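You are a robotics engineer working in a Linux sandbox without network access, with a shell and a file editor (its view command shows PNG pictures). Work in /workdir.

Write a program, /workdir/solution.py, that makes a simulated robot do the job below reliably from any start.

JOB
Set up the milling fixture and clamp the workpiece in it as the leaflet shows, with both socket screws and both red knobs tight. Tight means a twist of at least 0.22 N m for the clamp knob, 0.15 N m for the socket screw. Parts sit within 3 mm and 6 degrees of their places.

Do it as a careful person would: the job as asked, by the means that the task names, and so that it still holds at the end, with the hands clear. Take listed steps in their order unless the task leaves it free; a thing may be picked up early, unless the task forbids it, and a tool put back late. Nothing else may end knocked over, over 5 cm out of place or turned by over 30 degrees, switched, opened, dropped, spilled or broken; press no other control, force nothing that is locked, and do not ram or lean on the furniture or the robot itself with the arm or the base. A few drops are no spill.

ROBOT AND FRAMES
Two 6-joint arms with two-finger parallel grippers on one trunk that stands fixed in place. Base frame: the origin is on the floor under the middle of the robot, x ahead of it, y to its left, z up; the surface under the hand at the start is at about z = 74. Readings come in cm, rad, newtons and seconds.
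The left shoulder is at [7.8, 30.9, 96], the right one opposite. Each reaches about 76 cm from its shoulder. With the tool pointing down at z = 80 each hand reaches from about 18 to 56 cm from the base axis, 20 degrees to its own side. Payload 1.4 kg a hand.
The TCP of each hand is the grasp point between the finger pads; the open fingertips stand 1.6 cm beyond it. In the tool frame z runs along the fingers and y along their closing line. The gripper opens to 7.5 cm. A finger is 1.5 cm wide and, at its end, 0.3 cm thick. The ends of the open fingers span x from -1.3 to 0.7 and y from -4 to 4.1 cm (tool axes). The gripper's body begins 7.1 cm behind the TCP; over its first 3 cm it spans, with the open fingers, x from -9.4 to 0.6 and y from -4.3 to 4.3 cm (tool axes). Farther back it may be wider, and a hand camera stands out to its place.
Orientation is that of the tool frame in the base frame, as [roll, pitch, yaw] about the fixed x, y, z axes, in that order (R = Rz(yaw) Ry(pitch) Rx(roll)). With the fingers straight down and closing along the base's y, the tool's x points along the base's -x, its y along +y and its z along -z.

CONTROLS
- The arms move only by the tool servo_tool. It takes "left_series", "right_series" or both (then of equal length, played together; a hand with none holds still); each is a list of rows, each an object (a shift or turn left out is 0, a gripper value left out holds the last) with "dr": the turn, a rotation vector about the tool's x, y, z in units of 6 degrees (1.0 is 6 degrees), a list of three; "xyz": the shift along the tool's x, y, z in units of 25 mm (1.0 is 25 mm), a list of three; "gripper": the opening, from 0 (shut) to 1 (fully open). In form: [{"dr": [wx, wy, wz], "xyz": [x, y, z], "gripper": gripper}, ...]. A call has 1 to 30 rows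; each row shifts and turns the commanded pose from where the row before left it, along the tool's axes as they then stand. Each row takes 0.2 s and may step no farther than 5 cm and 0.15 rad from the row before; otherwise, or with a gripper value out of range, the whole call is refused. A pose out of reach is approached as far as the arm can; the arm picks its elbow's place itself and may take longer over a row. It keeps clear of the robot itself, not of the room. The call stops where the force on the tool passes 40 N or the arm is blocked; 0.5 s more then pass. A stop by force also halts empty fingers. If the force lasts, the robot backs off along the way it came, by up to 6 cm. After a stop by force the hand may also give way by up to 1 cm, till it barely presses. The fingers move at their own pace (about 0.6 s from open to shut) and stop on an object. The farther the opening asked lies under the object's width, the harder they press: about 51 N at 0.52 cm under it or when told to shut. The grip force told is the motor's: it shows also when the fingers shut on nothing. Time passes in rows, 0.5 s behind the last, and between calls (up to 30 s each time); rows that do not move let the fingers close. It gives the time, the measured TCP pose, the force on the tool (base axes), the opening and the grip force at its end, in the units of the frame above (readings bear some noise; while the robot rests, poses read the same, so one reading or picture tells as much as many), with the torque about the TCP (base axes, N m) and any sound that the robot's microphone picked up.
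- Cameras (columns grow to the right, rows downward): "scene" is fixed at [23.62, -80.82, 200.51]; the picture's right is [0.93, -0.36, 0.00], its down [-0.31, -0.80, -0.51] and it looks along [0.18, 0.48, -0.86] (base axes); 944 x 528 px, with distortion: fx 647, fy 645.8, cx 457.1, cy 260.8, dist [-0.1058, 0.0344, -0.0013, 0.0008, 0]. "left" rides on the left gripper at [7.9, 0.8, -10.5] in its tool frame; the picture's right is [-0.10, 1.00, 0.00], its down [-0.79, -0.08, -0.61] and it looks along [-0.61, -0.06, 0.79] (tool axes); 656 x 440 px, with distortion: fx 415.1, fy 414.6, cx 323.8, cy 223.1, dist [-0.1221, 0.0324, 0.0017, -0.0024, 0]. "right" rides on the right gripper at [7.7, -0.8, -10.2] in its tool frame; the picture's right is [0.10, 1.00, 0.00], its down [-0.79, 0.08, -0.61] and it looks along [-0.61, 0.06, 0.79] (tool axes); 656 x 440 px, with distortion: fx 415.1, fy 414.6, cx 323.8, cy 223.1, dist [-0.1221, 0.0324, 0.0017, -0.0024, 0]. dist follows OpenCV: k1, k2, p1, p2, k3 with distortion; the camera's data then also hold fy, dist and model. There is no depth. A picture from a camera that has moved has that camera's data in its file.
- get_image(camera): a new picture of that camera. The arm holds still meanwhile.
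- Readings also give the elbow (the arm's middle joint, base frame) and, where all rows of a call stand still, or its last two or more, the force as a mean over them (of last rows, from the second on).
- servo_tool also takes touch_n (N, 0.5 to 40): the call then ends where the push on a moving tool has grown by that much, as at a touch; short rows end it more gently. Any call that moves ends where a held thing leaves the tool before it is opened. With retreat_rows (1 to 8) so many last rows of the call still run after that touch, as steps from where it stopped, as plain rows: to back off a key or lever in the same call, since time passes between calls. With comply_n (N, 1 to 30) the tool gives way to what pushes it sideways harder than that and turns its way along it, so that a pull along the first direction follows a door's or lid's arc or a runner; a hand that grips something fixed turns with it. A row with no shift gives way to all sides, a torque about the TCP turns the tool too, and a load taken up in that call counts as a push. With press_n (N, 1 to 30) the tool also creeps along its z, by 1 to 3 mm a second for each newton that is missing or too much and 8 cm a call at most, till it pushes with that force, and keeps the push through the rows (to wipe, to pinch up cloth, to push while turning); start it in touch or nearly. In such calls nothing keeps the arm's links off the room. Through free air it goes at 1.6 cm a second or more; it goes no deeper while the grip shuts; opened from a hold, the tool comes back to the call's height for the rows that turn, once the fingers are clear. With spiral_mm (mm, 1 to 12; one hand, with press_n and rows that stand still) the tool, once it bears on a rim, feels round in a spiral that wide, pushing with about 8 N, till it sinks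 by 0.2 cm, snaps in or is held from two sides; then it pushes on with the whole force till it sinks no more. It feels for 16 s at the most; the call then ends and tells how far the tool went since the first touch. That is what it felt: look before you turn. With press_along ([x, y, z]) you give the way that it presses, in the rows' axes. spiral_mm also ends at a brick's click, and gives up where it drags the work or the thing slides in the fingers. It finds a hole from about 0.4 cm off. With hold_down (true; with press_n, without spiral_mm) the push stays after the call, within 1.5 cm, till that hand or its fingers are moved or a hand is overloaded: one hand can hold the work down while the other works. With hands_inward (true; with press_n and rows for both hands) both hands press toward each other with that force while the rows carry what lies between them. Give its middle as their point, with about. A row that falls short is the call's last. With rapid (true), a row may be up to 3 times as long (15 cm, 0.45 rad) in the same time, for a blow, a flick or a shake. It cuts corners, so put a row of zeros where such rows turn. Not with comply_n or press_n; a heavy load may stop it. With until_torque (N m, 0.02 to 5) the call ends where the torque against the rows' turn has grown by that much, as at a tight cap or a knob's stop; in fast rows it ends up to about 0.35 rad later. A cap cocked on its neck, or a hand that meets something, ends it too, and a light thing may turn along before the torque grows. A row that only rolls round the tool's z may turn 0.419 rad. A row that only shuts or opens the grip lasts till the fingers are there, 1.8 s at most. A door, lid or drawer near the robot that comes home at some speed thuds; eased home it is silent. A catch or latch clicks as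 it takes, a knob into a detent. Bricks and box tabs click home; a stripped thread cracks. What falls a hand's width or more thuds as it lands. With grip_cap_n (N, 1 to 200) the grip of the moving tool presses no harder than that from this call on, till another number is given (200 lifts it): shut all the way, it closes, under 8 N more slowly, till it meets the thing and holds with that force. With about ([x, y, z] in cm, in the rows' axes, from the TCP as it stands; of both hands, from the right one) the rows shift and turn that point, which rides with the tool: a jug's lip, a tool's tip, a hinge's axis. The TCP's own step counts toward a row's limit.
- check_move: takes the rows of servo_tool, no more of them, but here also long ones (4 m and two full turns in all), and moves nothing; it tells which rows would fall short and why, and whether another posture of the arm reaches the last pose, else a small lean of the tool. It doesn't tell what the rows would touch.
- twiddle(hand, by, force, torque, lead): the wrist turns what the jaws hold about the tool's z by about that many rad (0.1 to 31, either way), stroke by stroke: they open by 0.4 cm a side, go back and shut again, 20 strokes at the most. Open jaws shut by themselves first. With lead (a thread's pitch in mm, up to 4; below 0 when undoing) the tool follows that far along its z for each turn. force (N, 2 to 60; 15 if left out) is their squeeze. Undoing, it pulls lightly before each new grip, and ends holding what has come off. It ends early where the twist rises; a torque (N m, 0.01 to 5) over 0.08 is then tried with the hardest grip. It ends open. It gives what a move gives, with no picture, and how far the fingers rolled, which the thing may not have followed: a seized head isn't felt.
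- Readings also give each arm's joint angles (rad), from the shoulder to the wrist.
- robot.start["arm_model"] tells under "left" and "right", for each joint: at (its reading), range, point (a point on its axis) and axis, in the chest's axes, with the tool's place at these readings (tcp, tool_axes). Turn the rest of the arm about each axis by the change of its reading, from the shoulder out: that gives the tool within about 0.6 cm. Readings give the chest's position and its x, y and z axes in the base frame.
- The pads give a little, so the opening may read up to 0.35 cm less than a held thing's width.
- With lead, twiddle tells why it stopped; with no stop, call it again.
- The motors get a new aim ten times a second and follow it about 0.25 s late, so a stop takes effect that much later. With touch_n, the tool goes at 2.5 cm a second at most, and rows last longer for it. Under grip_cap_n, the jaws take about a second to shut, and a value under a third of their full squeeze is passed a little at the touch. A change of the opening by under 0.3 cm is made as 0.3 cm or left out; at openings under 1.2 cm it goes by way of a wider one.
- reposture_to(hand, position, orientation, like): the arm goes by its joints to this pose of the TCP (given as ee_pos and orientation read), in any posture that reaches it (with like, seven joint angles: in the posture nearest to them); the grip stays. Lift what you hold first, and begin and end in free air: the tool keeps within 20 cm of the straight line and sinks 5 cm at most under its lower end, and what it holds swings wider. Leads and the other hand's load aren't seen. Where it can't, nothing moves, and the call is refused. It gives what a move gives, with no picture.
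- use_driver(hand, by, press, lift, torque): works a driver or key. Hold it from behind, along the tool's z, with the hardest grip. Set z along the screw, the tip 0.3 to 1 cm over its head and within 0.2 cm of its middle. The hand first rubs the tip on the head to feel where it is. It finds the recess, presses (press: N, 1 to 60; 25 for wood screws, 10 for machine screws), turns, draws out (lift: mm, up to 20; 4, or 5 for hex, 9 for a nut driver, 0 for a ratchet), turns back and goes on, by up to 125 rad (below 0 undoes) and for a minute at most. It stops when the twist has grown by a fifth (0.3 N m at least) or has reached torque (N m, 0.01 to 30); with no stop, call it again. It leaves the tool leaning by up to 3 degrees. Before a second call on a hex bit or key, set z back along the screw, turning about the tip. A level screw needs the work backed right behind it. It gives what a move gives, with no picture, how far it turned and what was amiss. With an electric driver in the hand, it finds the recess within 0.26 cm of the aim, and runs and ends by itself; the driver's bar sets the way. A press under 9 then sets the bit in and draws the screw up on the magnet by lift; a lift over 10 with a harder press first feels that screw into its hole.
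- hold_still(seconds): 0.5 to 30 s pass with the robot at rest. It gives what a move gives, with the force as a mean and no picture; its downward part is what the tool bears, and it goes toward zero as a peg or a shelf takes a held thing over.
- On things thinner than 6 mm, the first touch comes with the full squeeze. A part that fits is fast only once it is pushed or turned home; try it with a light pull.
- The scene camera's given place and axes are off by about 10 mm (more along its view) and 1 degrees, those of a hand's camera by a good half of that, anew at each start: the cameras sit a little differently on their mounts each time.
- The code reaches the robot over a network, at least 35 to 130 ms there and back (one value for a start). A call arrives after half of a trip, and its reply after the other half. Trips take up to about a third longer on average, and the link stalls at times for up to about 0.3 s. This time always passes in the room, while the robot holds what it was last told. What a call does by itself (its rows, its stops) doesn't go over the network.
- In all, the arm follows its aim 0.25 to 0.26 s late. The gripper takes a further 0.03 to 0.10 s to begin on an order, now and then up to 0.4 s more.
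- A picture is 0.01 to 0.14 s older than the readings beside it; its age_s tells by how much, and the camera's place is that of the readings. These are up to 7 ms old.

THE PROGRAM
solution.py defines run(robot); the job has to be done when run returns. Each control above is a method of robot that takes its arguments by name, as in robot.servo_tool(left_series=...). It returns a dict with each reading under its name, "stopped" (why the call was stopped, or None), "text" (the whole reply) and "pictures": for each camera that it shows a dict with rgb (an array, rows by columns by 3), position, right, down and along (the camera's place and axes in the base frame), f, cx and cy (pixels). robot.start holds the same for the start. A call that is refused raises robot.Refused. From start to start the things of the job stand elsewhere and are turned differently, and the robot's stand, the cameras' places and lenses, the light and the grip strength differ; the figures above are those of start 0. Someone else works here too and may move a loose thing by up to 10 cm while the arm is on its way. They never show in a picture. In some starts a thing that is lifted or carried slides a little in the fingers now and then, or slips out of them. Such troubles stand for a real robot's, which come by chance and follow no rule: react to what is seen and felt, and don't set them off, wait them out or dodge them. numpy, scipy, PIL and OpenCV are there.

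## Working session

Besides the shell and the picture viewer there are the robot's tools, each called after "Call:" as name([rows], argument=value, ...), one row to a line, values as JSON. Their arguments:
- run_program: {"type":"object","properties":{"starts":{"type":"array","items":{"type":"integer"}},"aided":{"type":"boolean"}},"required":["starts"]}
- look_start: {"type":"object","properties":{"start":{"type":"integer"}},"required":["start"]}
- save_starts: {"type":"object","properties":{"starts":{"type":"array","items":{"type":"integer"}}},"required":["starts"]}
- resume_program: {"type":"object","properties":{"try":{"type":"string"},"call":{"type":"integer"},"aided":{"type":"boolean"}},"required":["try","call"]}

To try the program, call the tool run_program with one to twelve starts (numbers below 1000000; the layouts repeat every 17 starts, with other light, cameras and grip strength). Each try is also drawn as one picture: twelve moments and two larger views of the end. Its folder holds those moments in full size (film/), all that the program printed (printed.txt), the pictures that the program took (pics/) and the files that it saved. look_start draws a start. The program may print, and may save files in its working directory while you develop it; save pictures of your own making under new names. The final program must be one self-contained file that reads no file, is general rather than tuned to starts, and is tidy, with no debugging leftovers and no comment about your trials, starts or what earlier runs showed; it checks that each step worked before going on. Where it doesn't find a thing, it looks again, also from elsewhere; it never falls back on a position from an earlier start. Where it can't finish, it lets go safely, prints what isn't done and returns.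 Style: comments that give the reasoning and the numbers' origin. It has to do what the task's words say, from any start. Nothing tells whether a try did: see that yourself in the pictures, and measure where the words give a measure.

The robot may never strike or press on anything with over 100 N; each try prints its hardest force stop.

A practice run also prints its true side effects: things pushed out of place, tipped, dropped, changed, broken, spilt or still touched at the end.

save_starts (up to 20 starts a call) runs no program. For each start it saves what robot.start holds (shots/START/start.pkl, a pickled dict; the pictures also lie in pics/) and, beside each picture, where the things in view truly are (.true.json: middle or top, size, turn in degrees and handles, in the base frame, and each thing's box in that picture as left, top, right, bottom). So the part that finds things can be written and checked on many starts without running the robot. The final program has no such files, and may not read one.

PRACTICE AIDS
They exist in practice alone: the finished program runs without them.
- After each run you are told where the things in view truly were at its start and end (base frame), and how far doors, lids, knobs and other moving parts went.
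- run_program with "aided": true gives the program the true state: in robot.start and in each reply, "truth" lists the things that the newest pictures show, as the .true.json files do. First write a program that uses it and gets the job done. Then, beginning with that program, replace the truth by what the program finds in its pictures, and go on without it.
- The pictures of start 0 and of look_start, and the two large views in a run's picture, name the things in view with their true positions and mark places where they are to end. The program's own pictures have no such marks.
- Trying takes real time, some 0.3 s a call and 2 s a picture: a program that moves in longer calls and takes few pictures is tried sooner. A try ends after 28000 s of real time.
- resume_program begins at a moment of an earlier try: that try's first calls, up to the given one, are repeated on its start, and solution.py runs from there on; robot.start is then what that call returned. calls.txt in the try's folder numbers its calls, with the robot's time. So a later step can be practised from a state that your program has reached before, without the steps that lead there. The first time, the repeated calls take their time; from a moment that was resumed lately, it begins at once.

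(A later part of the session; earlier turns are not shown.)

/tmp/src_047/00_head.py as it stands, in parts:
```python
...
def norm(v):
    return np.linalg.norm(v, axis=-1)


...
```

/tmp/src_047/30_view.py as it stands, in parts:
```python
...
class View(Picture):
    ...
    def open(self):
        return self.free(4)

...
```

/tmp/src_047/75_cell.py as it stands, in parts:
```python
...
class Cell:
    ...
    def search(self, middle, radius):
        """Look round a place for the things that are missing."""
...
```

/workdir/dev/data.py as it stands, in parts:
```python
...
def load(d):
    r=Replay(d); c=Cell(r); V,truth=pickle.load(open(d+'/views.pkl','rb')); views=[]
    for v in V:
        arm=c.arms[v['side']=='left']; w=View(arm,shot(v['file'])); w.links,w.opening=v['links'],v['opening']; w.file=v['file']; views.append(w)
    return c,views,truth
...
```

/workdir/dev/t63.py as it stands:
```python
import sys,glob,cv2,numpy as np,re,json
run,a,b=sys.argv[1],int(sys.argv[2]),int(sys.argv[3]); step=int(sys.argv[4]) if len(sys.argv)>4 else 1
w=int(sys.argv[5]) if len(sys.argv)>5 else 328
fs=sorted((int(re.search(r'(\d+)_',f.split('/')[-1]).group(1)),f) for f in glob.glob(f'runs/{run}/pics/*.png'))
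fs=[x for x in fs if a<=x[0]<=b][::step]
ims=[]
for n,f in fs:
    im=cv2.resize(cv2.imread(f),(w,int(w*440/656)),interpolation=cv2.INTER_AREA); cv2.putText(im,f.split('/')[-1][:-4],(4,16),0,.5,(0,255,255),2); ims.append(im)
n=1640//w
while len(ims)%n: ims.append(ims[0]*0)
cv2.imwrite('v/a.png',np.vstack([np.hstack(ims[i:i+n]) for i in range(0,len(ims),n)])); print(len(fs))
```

View /workdir/v/b.png

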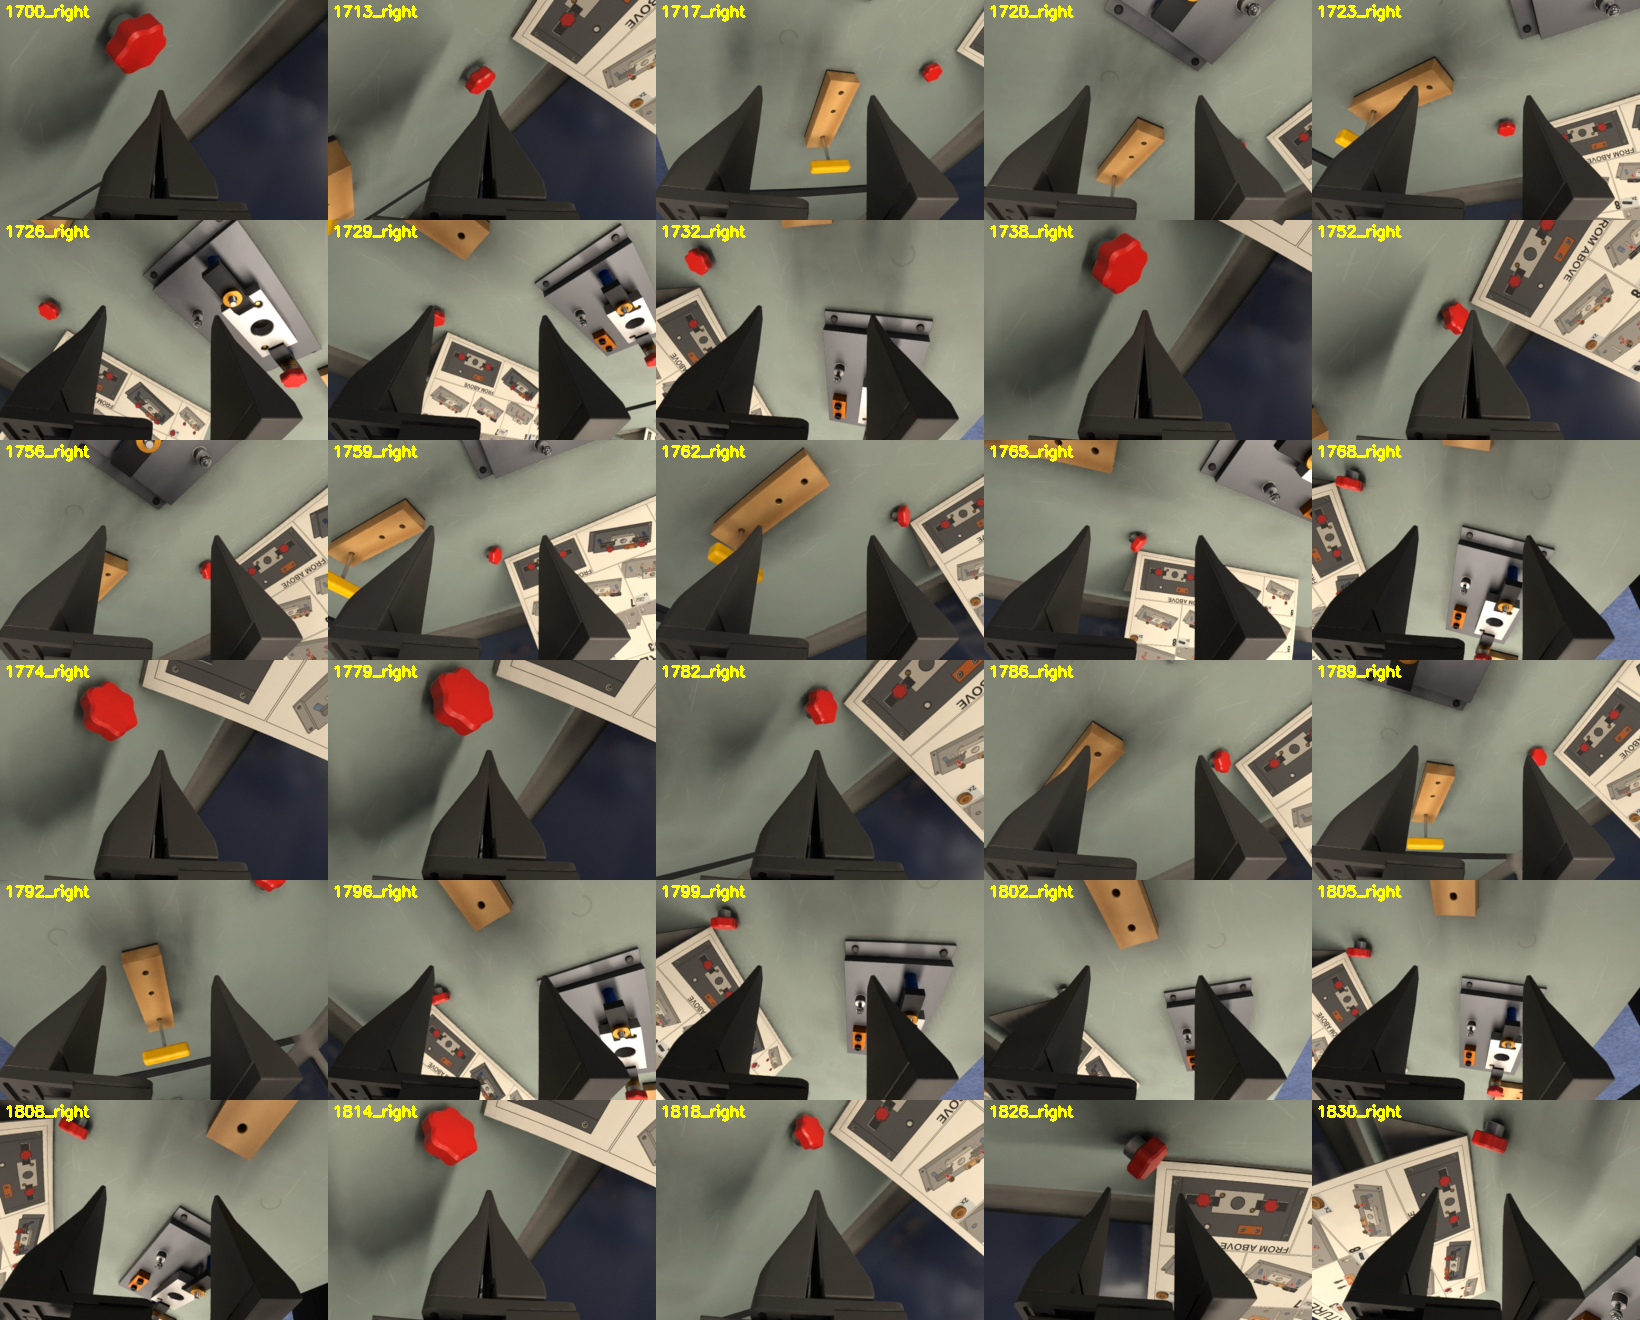

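View /workdir/v/a.png

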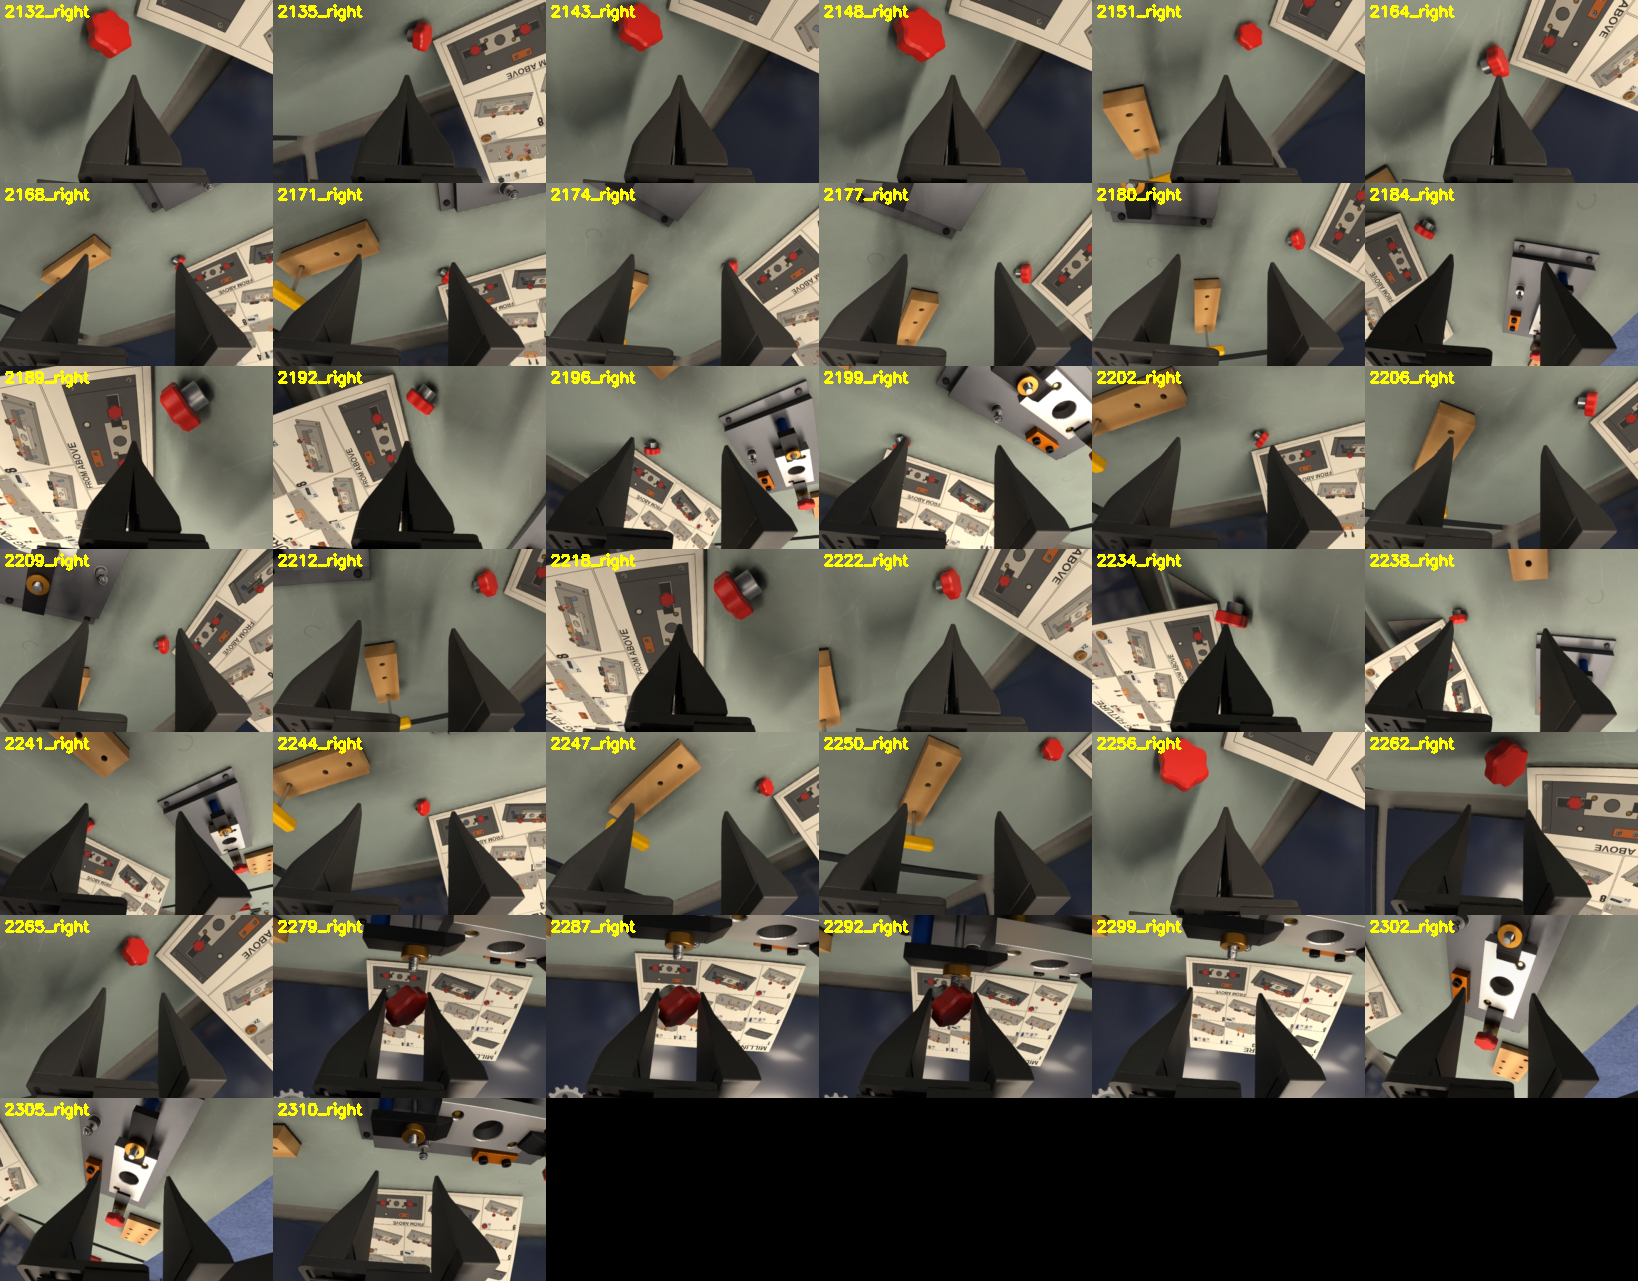

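```bash
cd /workdir && python3 - <<'EOF'
import glob,json,re,cv2,numpy as np
fs=sorted((int(re.search(r'(\d+)_',f.split('/')[-1]).group(1)),f) for f in glob.glob('runs/047_start101/pics/*.png'))
for n,f in fs:
    if n<2299: continue
    im=cv2.imread(f).astype(float); j=json.load(open(f[:-4]+'.json'))
    m=((im[...,2]>3*im[...,1])&(im[...,2]>60)).astype(np.uint8)
    k,_,st,c=cv2.connectedComponentsWithStats(m); out=[]
    for s,(u,v) in zip(st[1:],c[1:]):
        if s[4]<40: continue
        d=np.array(j['along'])+np.array(j['right'])*(u-j['cx'])/j['f']+np.array(j['down'])*(v-j['cy'])/j['f']
        p=np.array(j['position']); X=p+d*(75.5-p[2])/d[2] if d[2]<0 else p*np.nan; X2=p+d*(82.5-p[2])/d[2]
        if np.hypot(X2[0]-46.7,X2[1]-7.8)>5 and not X[0]>76: out.append(f'{s[4]}px {X[:2].round()}')
    if out: print(n,f[-9:-4],out)
EOF
python3 dev/t63.py 047_start101 2279 2324 1 546; cat dev/src/78_moves.py
```

```text
2299 right ['62px [ 74. -13.]', '63px [74. -6.]']
2305 right ['114px [53. 95.]']
2310 right ['63px [ 75. -13.]', '65px [75. -6.]']
2314 right ['140px [75. -7.]']
2321 right ['42px [ 74. -14.]']
2327 right ['76px [74. -7.]']
2338 right ['88px [75. -7.]']
2344 right ['106px [76. -7.]']
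2353 right ['54px [ 76. -13.]']
2360 right ['119px [74. -6.]']
2363 right ['154px [ 76. -13.]', '102px [76. -6.]']
2366 right ['87px [ 75. -13.]']
2425 _left ['359px [53. 93.]']
2435 _left ['182px [ 55. 107.]']
2441 _left ['59px [ 57. 107.]']
2492 _left ['202px [52.  0.]']
2514 _left ['59px [  55. -221.]']
2518 _left ['322px [54.  4.]']
2536 _left ['609px [ 54. 109.]']
2574 right ['168px [ 19. -33.]']
2584 right ['109px [ 75. -13.]']
2587 right ['165px [ 75. -13.]', '128px [75. -6.]']
2593 right ['377px [ 62. 120.]']
11
# --------------------------------------------------------------------------- planning a part's way to its seat

TAKE_GAPE, LEAVE_GAPE = 1.4, .7     # how much wider than the part the fingers are, coming and going
RELAY_COST = 6.


def hover(shape, T):
    """How far over its grip the hand looks at a part: with the fingertips well over its top."""
    return max(3.5, np.ptp(apply(T, shape.points)[:, 2]) + 1.2)


def toll(shape, T):
    """The cost of putting a part down: on a narrow foot it is easily knocked over."""
    up = T[..., 2, 2]
    return RELAY_COST + 3 * (up > .9) * (shape.pieces[0].half[0] < .6) + 5 * (abs(up) > .9) * (shape is SCREW)


def reach(arm, places):
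    return norm((places - apply(arm.stand, [arm.chain.base]))[..., :2])


class Move:
    """An arm brings a thing from the pose `start` to `end`, which may be a seat's.

    `grip` is the tool's pose in the thing's frame, `width` the thing's between the fingers.
    """

    def __init__(self, thing, start, arm, grip, width, end, seat=None, gape=TAKE_GAPE):
        self.thing, self.start, self.end, self.seat = thing, start, end, seat
        self.arm, self.grip, self.width, self.gape = arm, grip, width, gape


class Slide(Move):
    """A fingertip slides a thing by a `stroke` over the table, its aim `press` cm too low."""

    def __init__(self, thing, arm, tool, opening, end, stroke, press):
        super().__init__(thing, thing.T, arm, inv(thing.T) @ tool, opening, end)
        self.stroke, self.press = stroke, press


class Stop:
    """A pose in which a part may be taken or left, with the cost of each arm's grips there."""

    def __init__(self, cell, shape, T, thing=None, seat=None):
        self.cell, self.shape, self.T, self.thing, self.seat = cell, shape, T, thing, seat
        self.own = np.concatenate([grips.costs for _ in cell.arms for grips in GRIPS[shape]])
        self.rate(bool(thing or seat))

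    def rate(self, exactly, without=()):
        gape, rises, care = TAKE_GAPE, np.array([0, .7, 1]) * hover(self.shape, self.T), 0
        if self.seat:
            gape, rises = LEAVE_GAPE, np.linspace(0, self.seat.entry - self.T[2, 3] + 1, 3)
            care = 3 if self.shape is BLOCK else 1
        things = {arm: self.cell.obstacles(arm, (self.thing, *without)) if exactly else None for arm in self.cell.arms}
        rated = [stances(arm, grips, self.T, gape, things[arm], rises, care)
                 for arm in self.cell.arms for grips in GRIPS[self.shape]]
        self.costs, self.twins = map(np.concatenate, zip(*rated))
        self.exact = exactly

    def move(self, index, end=None, seat=None):
        """The move that starts here with one of the grips."""
        start = self.twins[index]
        for arm, grips in itertools.product(self.cell.arms, GRIPS[self.shape]):
            if index < len(grips.poses):
                return Move(self.thing, start, arm, grips.poses[index], grips.width, end, seat)
            index -= len(grips.poses)


def sources(cell, things, worst):
    """The stops at which things can be taken at a cost under `worst`.

    Failing that, the pads may meet a round one that lies 18 degrees askew; shutting, they square it up.
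    """
    def usable(stops):
        for stop in stops:
            stop.costs[stop.costs > worst] = np.inf
        return [stop for stop in stops if np.isfinite(stop.costs).any()]

    return (usable([Stop(cell, thing.shape, thing.T, thing) for thing in things])
            or usable([Stop(cell, thing.shape, about(thing.middle, turn(2, rad(angle))) @ thing.T, thing)
                       for thing in things if not thing.shape.folds and abs(thing.T[2, 2]) < .9 for angle in (18, -18)]))


def table_spots(cell, shape, step, without=()):
    """Places on the table that have room for a shape, and how much (up to 5 cm)."""
    spots = corners(np.arange(-16, 18, step), np.arange(-50, 51, step), [TABLE])
    room = np.min([thing.distance(spots + .5 * EZ) for thing in cell.obstacles(cell.arms[0], without)], 0) - shape.radius
    rolling = (spots[:, 0] - (TABLE_MIDDLE - TABLE_HALF)[0]) / 2 - 2 if shape not in FLAT else np.inf      # toward the table's edge
    return spots[room > 1], np.minimum(np.minimum(room, rolling), 5)[room > 1]


def awkwardness(arm, places):
    """At about 39 cm from its shoulder a hand can lean the most ways."""
    return .25 * np.maximum(abs(reach(arm, places) - 39), 3)


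def relay_spots(cell, shape):
    """Roomy places on the table: one handy for each arm, and two for both."""
    spots, room = table_spots(cell, shape, 1.)
    awkward, chosen = [awkwardness(arm, spots) for arm in cell.arms], []
    for bother in (*awkward, np.maximum(*awkward), np.maximum(*awkward)):
        chosen.append(spots[(room - bother).argmax()])
        room[norm(spots - chosen[-1]) < 5] = -np.inf
    return chosen


def plan(cell, seat, starts):
    """The first move of the cheapest way from one of the stops to a seat, or None.

    Where no single grip suits both ends, the part is put down in between, up to three times:
    for the other arm, or to be turned. Those stops are rated roughly until a plan uses them.
    """
    shape = seat.shape
    goal, relays = Stop(cell, shape, seat.at(seat.lowest), starts[0].thing, seat), []
    if min((start.costs + goal.own + goal.costs).min() for start in starts) > RELAY_COST + 7:
        relays = [Stop(cell, shape, shape.resting(R, spot)) for spot in relay_spots(cell, shape) for R in shape.attitudes(15)]
    stops = [goal] + relays
    tolls = np.array([0] + [toll(shape, stop.T) for stop in relays])
    while True:
        costs = np.array([stop.costs for stop in stops])
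        onward, after = np.r_[0, np.full(len(relays), np.inf)], np.zeros(len(stops), int)
        for _ in range(4):
            leave = costs + (tolls + onward)[:, None]       # the cost from leaving it there with each grip
            where, rest = leave.argmin(0), leave.min(0) + goal.own
            grip = (costs + rest).argmin(1)
            onward[1:], after[1:] = (costs + rest).min(1)[1:], where[grip][1:]
        start = min(starts, key=lambda start: (start.costs + rest).min())
        index = (start.costs + rest).argmin()
        if np.isinf(start.costs[index] + rest[index]):
            return None
        chain = [where[index]]
        while chain[-1] and len(chain) < 5:
            chain.append(after[chain[-1]])
        rough = [stops[k] for k in chain if not stops[k].exact]
        if not rough:
            DEV['plan'] = f'cost {start.costs[index] + rest[index]:.1f} r{len(chain) - 1}'
            return start.move(index, stops[chain[0]].twins[index], stops[chain[0]].seat)
        for stop in rough:
            stop.rate(True, [start.thing])


def landings(cell, move):
    """Poses on the table in which a move's part can be left, held as it is; the best first, with their costs."""
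    arm, shape = move.arm, move.thing.shape
    spots, room = table_spots(cell, shape, 3., [move.thing])
    # A screw taken from its head can't be laid quite flat; it falls the last 24 degrees.
    rests = shape.rests + ([turn(1, rad(105))] if shape is SCREW and move.start[2, 2] < -.9 else [])
    lying = np.concatenate([twins(shape, shape.resting(R, np.zeros(3))) for R in shape.attitudes(15, rests)])
    ends = shifted(lying, spots[:, None])
    tools = ends @ move.grip
    slack = np.minimum(*(arm.slack(arm.angles(shifted(tools, rise * EZ))) for rise in (0, hover(shape, lying[0]))))
    cost = ((np.min([awkwardness(either, spots) for either in cell.arms], 0) - room)[:, None] + toll(shape, lying)
            + np.where((slack > .04) & (tools[..., 2, 2] < -.3), .12 / np.maximum(slack, .04), np.inf))
    best = cost.ravel().argsort()[:min(np.isfinite(cost).sum(), 1500)]
    if not len(best):
        return []
    ends, tools = ends.reshape(-1, 4, 4)[best], tools.reshape(-1, 4, 4)[best]
    balls, things = hand_balls(min(move.width + TAKE_GAPE, FULL_OPENING), move.width), cell.obstacles(arm, [move.thing])
    cost = cost.ravel()[best] + np.maximum(*(cramp(arm, shifted(tools, rise * EZ), balls, things) for rise in (.2, 2.5)))
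    return [(cost[k], ends[k]) for k in cost.argsort() if np.isfinite(cost[k])]


def fetch(cell, starts):
    """A move that only brings a part to a handier place on the table, or None."""
    options = []
    for start in starts:
        costs = start.costs + start.own
        count = min(np.isfinite(costs).sum(), 120)
        for index in costs.argsort()[:count:count // 8 + 1]:
            move = start.move(index)
            for cost, move.end in landings(cell, move)[:1]:
                options.append((cost + costs[index], move))
    DEV['plan'] = 'fetch'
    return min(options, key=lambda option: option[0], default=(0, None))[1]


def leanings(arm, place, leans, rolls):
    """Tool axes for a hand that works at a place, leaning outward and rolled by so many degrees."""
    outward = place - apply(arm.stand, [arm.chain.base])[0]
    return attitude(*corners(np.arctan2(outward[1], outward[0]) + rad(np.arange(-48, 49, 12)), rad(leans), rad(rolls)).T)


def snatch(cell, thing):
    """A move that fetches a standing peg from beyond the reach of a square grip, or None.

    A hand that is rolled can lean farther before its body meets the table. Its fingers then
    come down slanting, and so wider open, and tip the peg by up to 40 degrees as they shut.
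    """
    grips, gape, options = GRIPS[thing.shape][0], 2.4, []
    collar, balls = apply(thing.T, [[0, 0, grips.top - .2]])[0], hand_balls(grips.width + gape)
    for arm, x in itertools.product(cell.arms, (0, .3)):
        R = leanings(arm, collar, np.arange(50, 67, 2), np.arange(-60, 61, 3))
        tools = pose(collar - R @ [x, 0, 1], R)
        slack, slant = arm.slack(arm.angles(tools)), abs(R[:, 2, 1])
        for k in np.nonzero((slack > .04) & (slant < .65))[0]:
            way = shifted(tools[k], np.outer(np.arange(0, 5, .5), EZ))
            cost = .12 / slack[k] + 3 * slant[k] + cramp(arm, way, balls, cell.obstacles(arm, [thing])).max()
            if np.isfinite(cost) and (room := clearance(apply(way, balls[:, :3]), balls[:, 3], [thing]).min()) > .1:
                tipped = about(collar, rot(unit(np.cross(R[k, :, 1], EZ)) * np.arcsin(R[k, 2, 1]))) @ thing.T
                options.append((cost + .4 / room, Move(thing, tipped, arm, inv(tipped) @ tools[k], grips.width, None, gape=gape)))
    for _, move in sorted(options, key=lambda option: option[0])[:5]:
        for _, move.end in landings(cell, move)[:1]:
            DEV['plan'] = 'snatch %.1f' % min(o[0] for o in options)
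            return move
    return None


def remoteness(cell, shape, T, things):
    """A rating of how hard a part is to get at, which also holds where it can't be gripped.

    It counts how far out the wrist has to be, with the hand leaning up to 50 degrees, and
    how deep other things stand in the cone that the leaning hand fills.
    """
    tools = np.concatenate([(twins(shape, T)[:, None] @ grips.poses[::7]).reshape(-1, 4, 4) for grips in GRIPS[shape]])
    awry = np.maximum(tools[:, 2, 2] + .64, abs(tools[:, 2, 1]) - .1)
    wrists = apply(tools[awry <= max(awry.min(), 0)], [[0, 0, -20]])
    far, arm = min(((reach(arm, wrists).min(), arm) for arm in cell.arms), key=lambda x: x[0])
    back, lengths = unit(level(apply(arm.stand, [arm.chain.base])[0, :2] - T[:2, 3])), np.arange(4, 17, 2)
    cone = T[:3, 3] + np.outer(lengths, unit(back + EZ))
    return .4 * max(far, 38) - clearance(cone[None], .5 * lengths, things, -np.inf, 0)[0]


def dragged(thing, point, way, facing=None):
    """A thing's poses, cm by cm, while a point of it is taken straight along `way`.

    The table's friction acts near its rim, so it swings round like a trailer. On a side
    with the inward normal `facing`, a finger slips once its push slants by 35 degrees.
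    """
    poses = [thing.T]
    for travelled in range(14):
        lever = level((point + travelled * way - apply(poses[-1], [thing.shape.middle])[0])[:2])
        swing = np.cross(lever, way)[2] / ((.8 * thing.shape.radius) ** 2 + lever @ lever)
        if facing is not None:
            if unit(way - swing * np.cross(EZ, lever)) @ facing < .82:
                break
            facing = turn(2, swing) @ facing
        poses.append(shifted(about(point + travelled * way, turn(2, swing)) @ poses[-1], way))
    return poses


def shoves(thing):
    """Ways to slide a thing: price, spots for the fingertips, direction, pressure (cm) and the thing's poses.

    Pushing from behind is the surest. What is too far for that is hooked by its largest hole; so far
    out, the arm presses with only 1 to 2 N for each cm that its aim lies too low.
    """
    shape, points = thing.shape, apply(thing.T, thing.shape.points)
    sides = ConvexHull(points[:, :2]).equations
    for way in circle(24):
        for x, y, radius in shape.holes[:1] if shape in FLAT else ():
            point = apply(thing.T, [[x, y, shape.height]]) + max(radius - .8, 0) * way
            yield 3, point, way, 5 if shape is WORKPIECE else 2.2, dragged(thing, point[0], way)
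        across = np.cross(EZ, way)
        for share in (-.6, 0, .6) if shape.radius > 3 else (0,):
            start = level(thing.middle[:2], TABLE) + share * ((points - thing.middle) @ across).max() * across
            slopes = np.minimum(sides[:, :2] @ way[:2], -1e-9)
            depths = np.where(slopes < -1e-6, -sides @ [*start[:2], 1] / slopes, -np.inf)
            point, facing = start + depths.max() * way, -level(sides[depths.argmax(), :2])
            yield 0, point - np.outer([1, 1.7, 2.5], way), way, 0, dragged(thing, point, way, facing if shape.radius > 3 else None)


def sliding_grip(cell, arm, opening, thing, spots, end):
    """The cost, first pose and stroke of the hand whose lower fingertip goes best from one of the spots to `end`."""
    R = leanings(arm, thing.middle, np.r_[0:30:10, 30:66:4], np.arange(-120, 121, 15))
    tools, strokes = pose(spots[:, None] - lowest_corner(R, opening), R).reshape(-1, 4, 4), np.repeat(end - spots, len(R), 0)
    shares = np.linspace(1, 0, int(norm(strokes).max() / 2.5) + 2, endpoint=False)
    stages = [shifted(tools, .2 * EZ + step) for step in (0, hover(thing.shape, thing.T) * EZ, *np.multiply.outer(shares, strokes))]
    slack = np.min([arm.slack(arm.angles(stage)) for stage in stages], 0)
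    cost = .5 * norm(strokes) - .5 * norm(strokes[0]) + 2 + 2 * tools[:, 2, 2] + np.where(slack > .02, .08 / np.maximum(slack, .02), np.inf)
    for k, stage in enumerate(stages):
        if (open := np.isfinite(cost)).any():
            cost[open] += cramp(arm, stage[open], hand_balls(opening), cell.obstacles(arm, [thing] * (k > 1))) * 2 / len(stages)
    return cost.min(), tools[cost.argmin()], strokes[cost.argmin()]


def slide_plan(cell, thing):
    """A move that slides or turns a part on the table so that it is easier to take, or None."""
    shape, things, options = thing.shape, cell.obstacles(cell.arms[0], [thing]), []
    for price, spots, way, press, poses in shoves(thing):
        X = apply(np.array(poses), shape.skin[::3])
        room = np.minimum(clearance(X, np.zeros(X.shape[1]), things, -np.inf, 4), (TABLE_HALF - abs(X[..., :2] - TABLE_MIDDLE)).min((1, 2)) - 5)
        free = np.cumprod(room >= min(room[0] - .2, 1.2)).sum() - 1
        lengths = (8, 14) if press else (3, 6, 9, 14)        # a hook needs some way to take hold
        for length in {min(length, free) for length in lengths if free >= lengths[0]}:
            been = sum(norm(gap(poses[length], T) * [1, 1, 0, 8, 8, 8]) < 3 for T in cell.slid_from)
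            rating = price + remoteness(cell, shape, poses[length], things) - .4 * room[length] + .05 * length + 3 * been
            options.append((rating, spots, spots[0] + (length + .5) * way, press, poses[length]))
    moves = []
    for rating, spots, end, press, T in sorted(options, key=lambda option: option[0]):
        if len(moves) > 25 or any(total < rating + 3 for total, _ in moves):
            break
        for arm in cell.arms:
            # An open finger reaches round a tall thing, beside the hand; a hook takes the shut ones.
            for opening in (0,) if press else (0, FULL_OPENING):
                cost, tool, stroke = sliding_grip(cell, arm, opening, thing, spots, end)
                if np.isfinite(cost):
                    ease = min(Stop(cell, shape, T, thing).costs.min(), 10)
                    moves.append((rating + cost + ease + 2 * bool(opening), Slide(thing, arm, tool, opening, T, stroke, press)))
                    break
    DEV['plan'] = 'slide %.1f' % min([m[0] for m in moves], default=0)
    return min(moves, key=lambda option: option[0], default=(0, None))[1]
```

View /workdir/v/a.png

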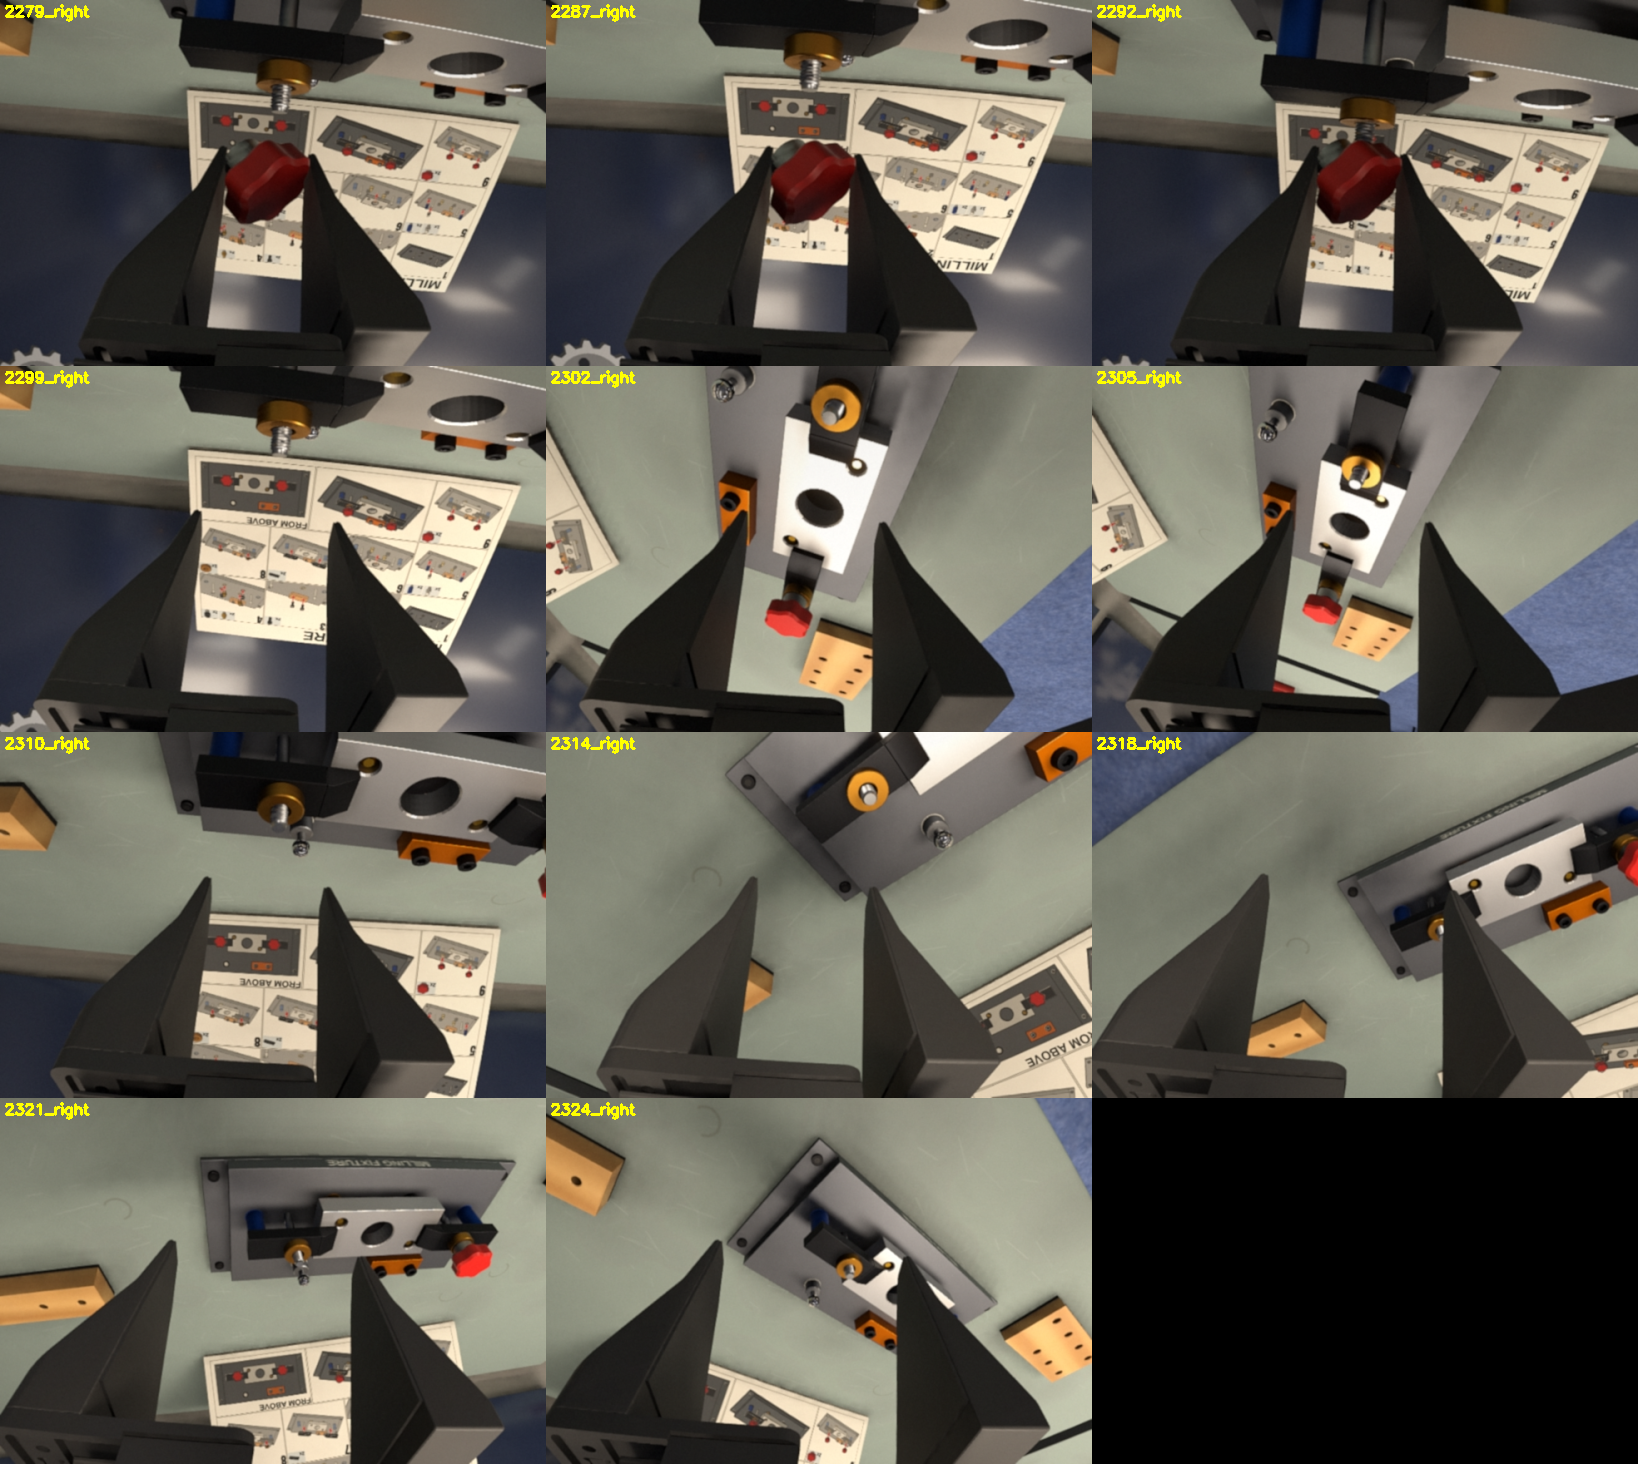

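```bash
cd /workdir && cat > dev/t64.py <<'EOF'
"""t64.py RUN start:x:y ...  -> v/a.png: per start, plate seen from the hand cameras before the workpiece and at the end"""
import sys,glob,cv2,numpy as np,re,json
def proj(j,X):
    d=np.asarray(X,float)-j['position']; c=np.stack([d@j['right'],d@j['down'],d@j['along']],-1)
    return cv2.projectPoints(c.reshape(-1,1,3),np.zeros(3),np.zeros(3),np.array([[j['f'],0,j['cx']],[0,j['fy'],j['cy']],[0,0,1.]]),np.array(j['dist']))[0].reshape(-1,2),c[...,2]
rows=[]
for a in sys.argv[2:]:
    s,x,y=a.split(':'); x,y=float(x),float(y)
    fs=sorted((int(re.search(r'(\d+)_',f.split('/')[-1]).group(1)),f) for f in glob.glob(f'runs/{sys.argv[1]}_start{s}/pics/*.png'))
    info=[]
    for n,f in fs[len(fs)//4:]:
        j=json.load(open(f[:-4]+'.json')); u,z=proj(j,[[x,y,77]])
        if z[0]<3 or np.linalg.norm(np.array(j['position'])-[x,y,77])>40: continue
        im=cv2.imread(f); g=im.astype(float); m=((g[...,0]>2*g[...,2])&(g[...,0]>1.35*g[...,1])&(g[...,0]>40)).astype(np.uint8)
        k,_,st,c=cv2.connectedComponentsWithStats(m); c=c[1:][(st[1:,4]>60)&(st[1:,4]<6000)]
        pu,pz=proj(j,[[x,y+10.8,77.5],[x,y-10.8,77.5]])
        blue=[len(c)>0 and np.linalg.norm(c-p,axis=1).min()<1200/max(q,1) for p,q in zip(pu,pz)]
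        info.append((n,f,blue,u[0]))
    first=[min([i[0] for i in info if i[2][k]],default=10**6) for k in (0,1)]
    pick=[i for i in info if i[0]>=max(first)]
    pre=[i for i in info if i[0]>=min(first)][:1]+pick[:1]
    ims=[]
    for n,f,_,_ in pre+[i for i in info if i[0]<min(first)][-1:]+info[-1:]:
        im=cv2.resize((255*(cv2.imread(f)/255.)**.75).astype(np.uint8),(410,275),interpolation=cv2.INTER_AREA); cv2.putText(im,f'{s} #{n}',(4,270),0,.6,(0,255,255),2); ims.append((n,im))
    rows.append(np.hstack([im for _,im in sorted(ims,key=lambda t:t[0])]))
cv2.imwrite('v/a.png',np.vstack(rows))
EOF
python3 dev/t64.py 047 100:41.7:0 102:46.7:-5 103:46.7:5 104:41.7:-15 105:51.7:-10 && cp v/a.png v/b.png && python3 dev/t64.py 047 106:41.7:-10 107:41.7:-5 108:51.7:-5 109:46.7:-10
```

```text
(no output)
```

View /workdir/v/b.png

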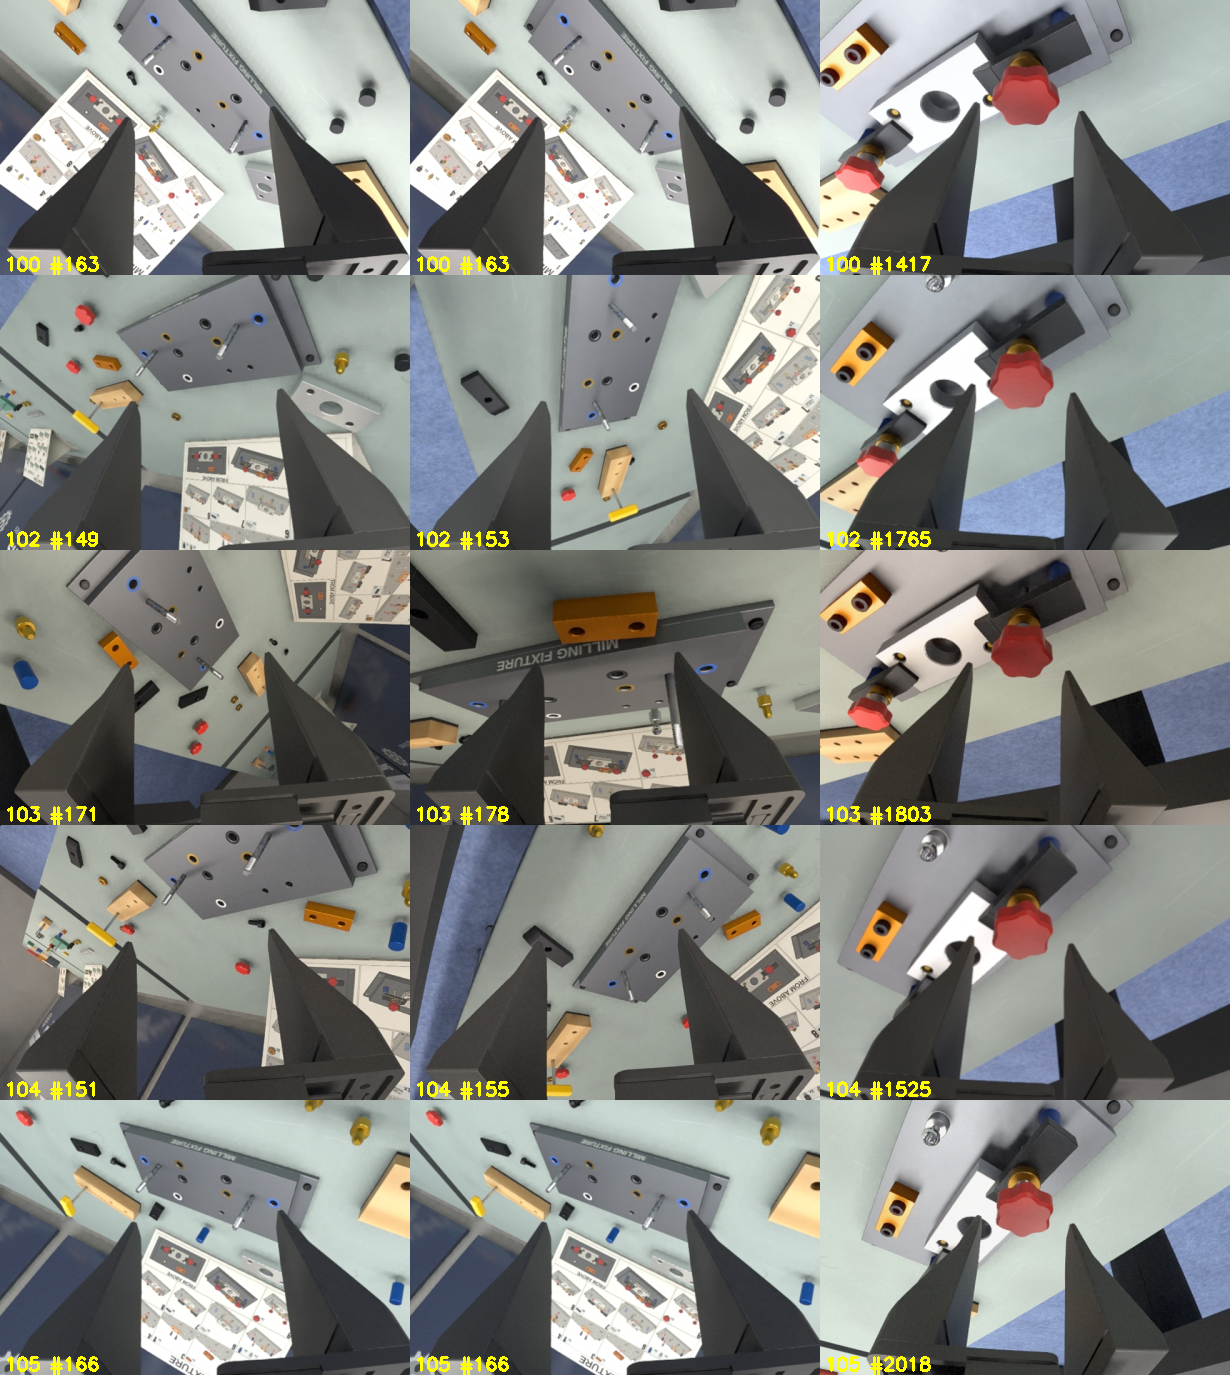

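View /workdir/v/a.png

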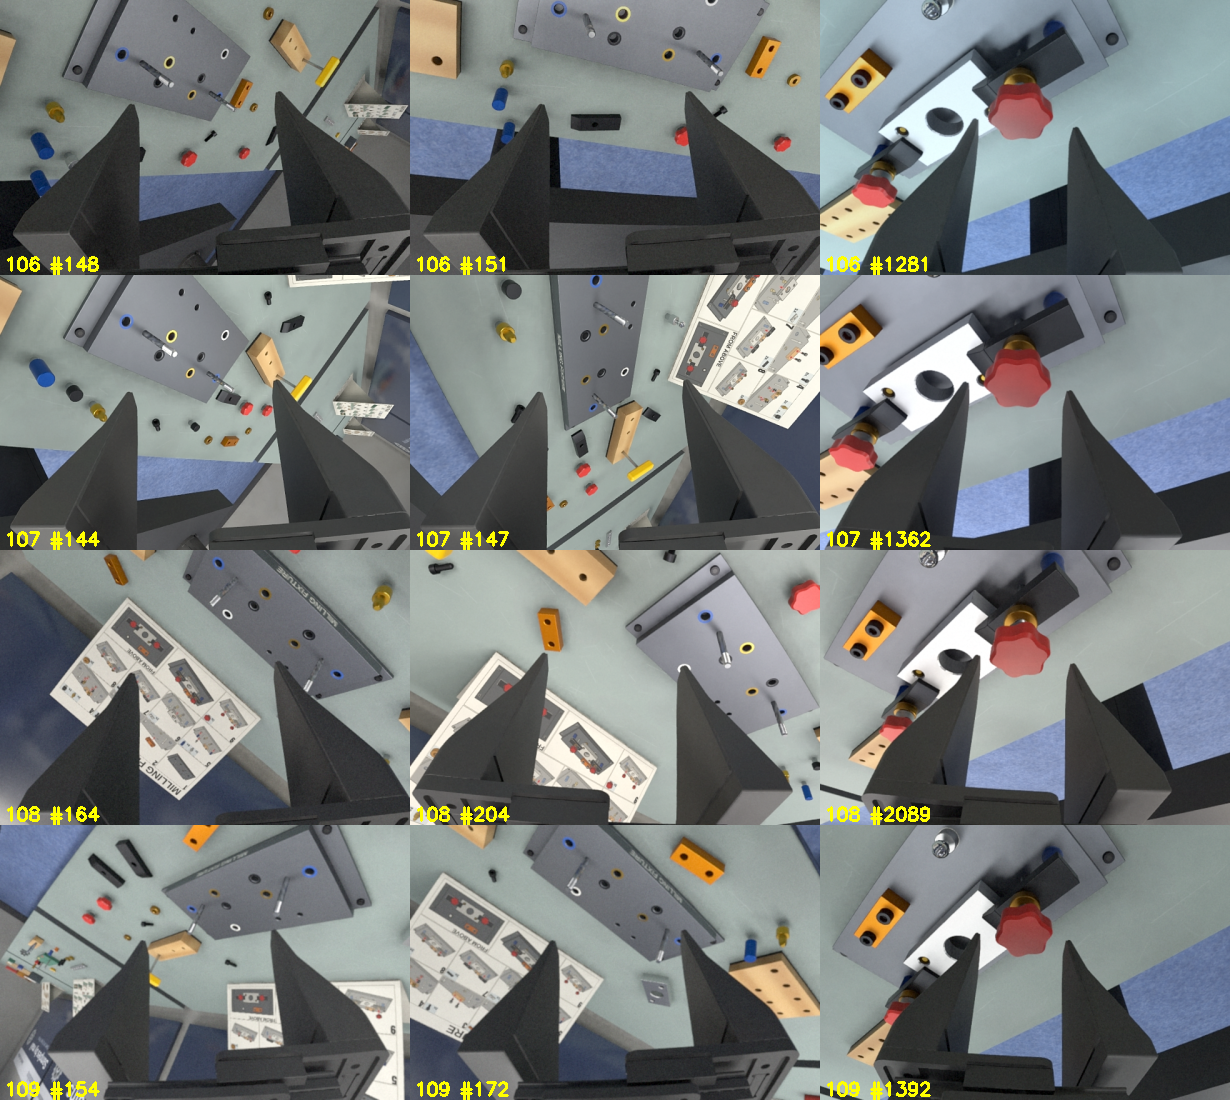

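```bash
cd /workdir && python3 - <<'EOF'
s=open('dev/t64.py').read()
s=s.replace("c=c[1:][(st[1:,4]>60)&(st[1:,4]<6000)]","A=st[1:,4]; c=c[1:]")
s=s.replace("blue=[len(c)>0 and np.linalg.norm(c-p,axis=1).min()<1200/max(q,1) for p,q in zip(pu,pz)]","blue=[bool(len(c)) and bool(((np.linalg.norm(c-p,axis=1)<900/max(q,1))&(A*(q/415)**2>1.6)&(A*(q/415)**2<8)).any()) and abs(j['position'][2]-77)<30 for p,q in zip(pu,pz)]")
s=s.replace("pre=[i for i in info if i[0]>=min(first)][:1]+pick[:1]","pre=[i for i in info if i[0]>=min(first)][:1]+pick[:3]")
s=s.replace("pre+[i for i in info if i[0]<min(first)][-1:]+info[-1:]","pre")
s=s.replace("fs[len(fs)//4:]","fs[len(fs)//2:]")
open('dev/t64.py','w').write(s)
EOF
python3 dev/t64.py 047 100:41.7:0 102:46.7:-5 103:46.7:5 104:41.7:-15 105:51.7:-10 && cp v/a.png v/b.png && python3 dev/t64.py 047 106:41.7:-10 107:41.7:-5 108:51.7:-5 109:46.7:-10
```

```text
(no output)
```

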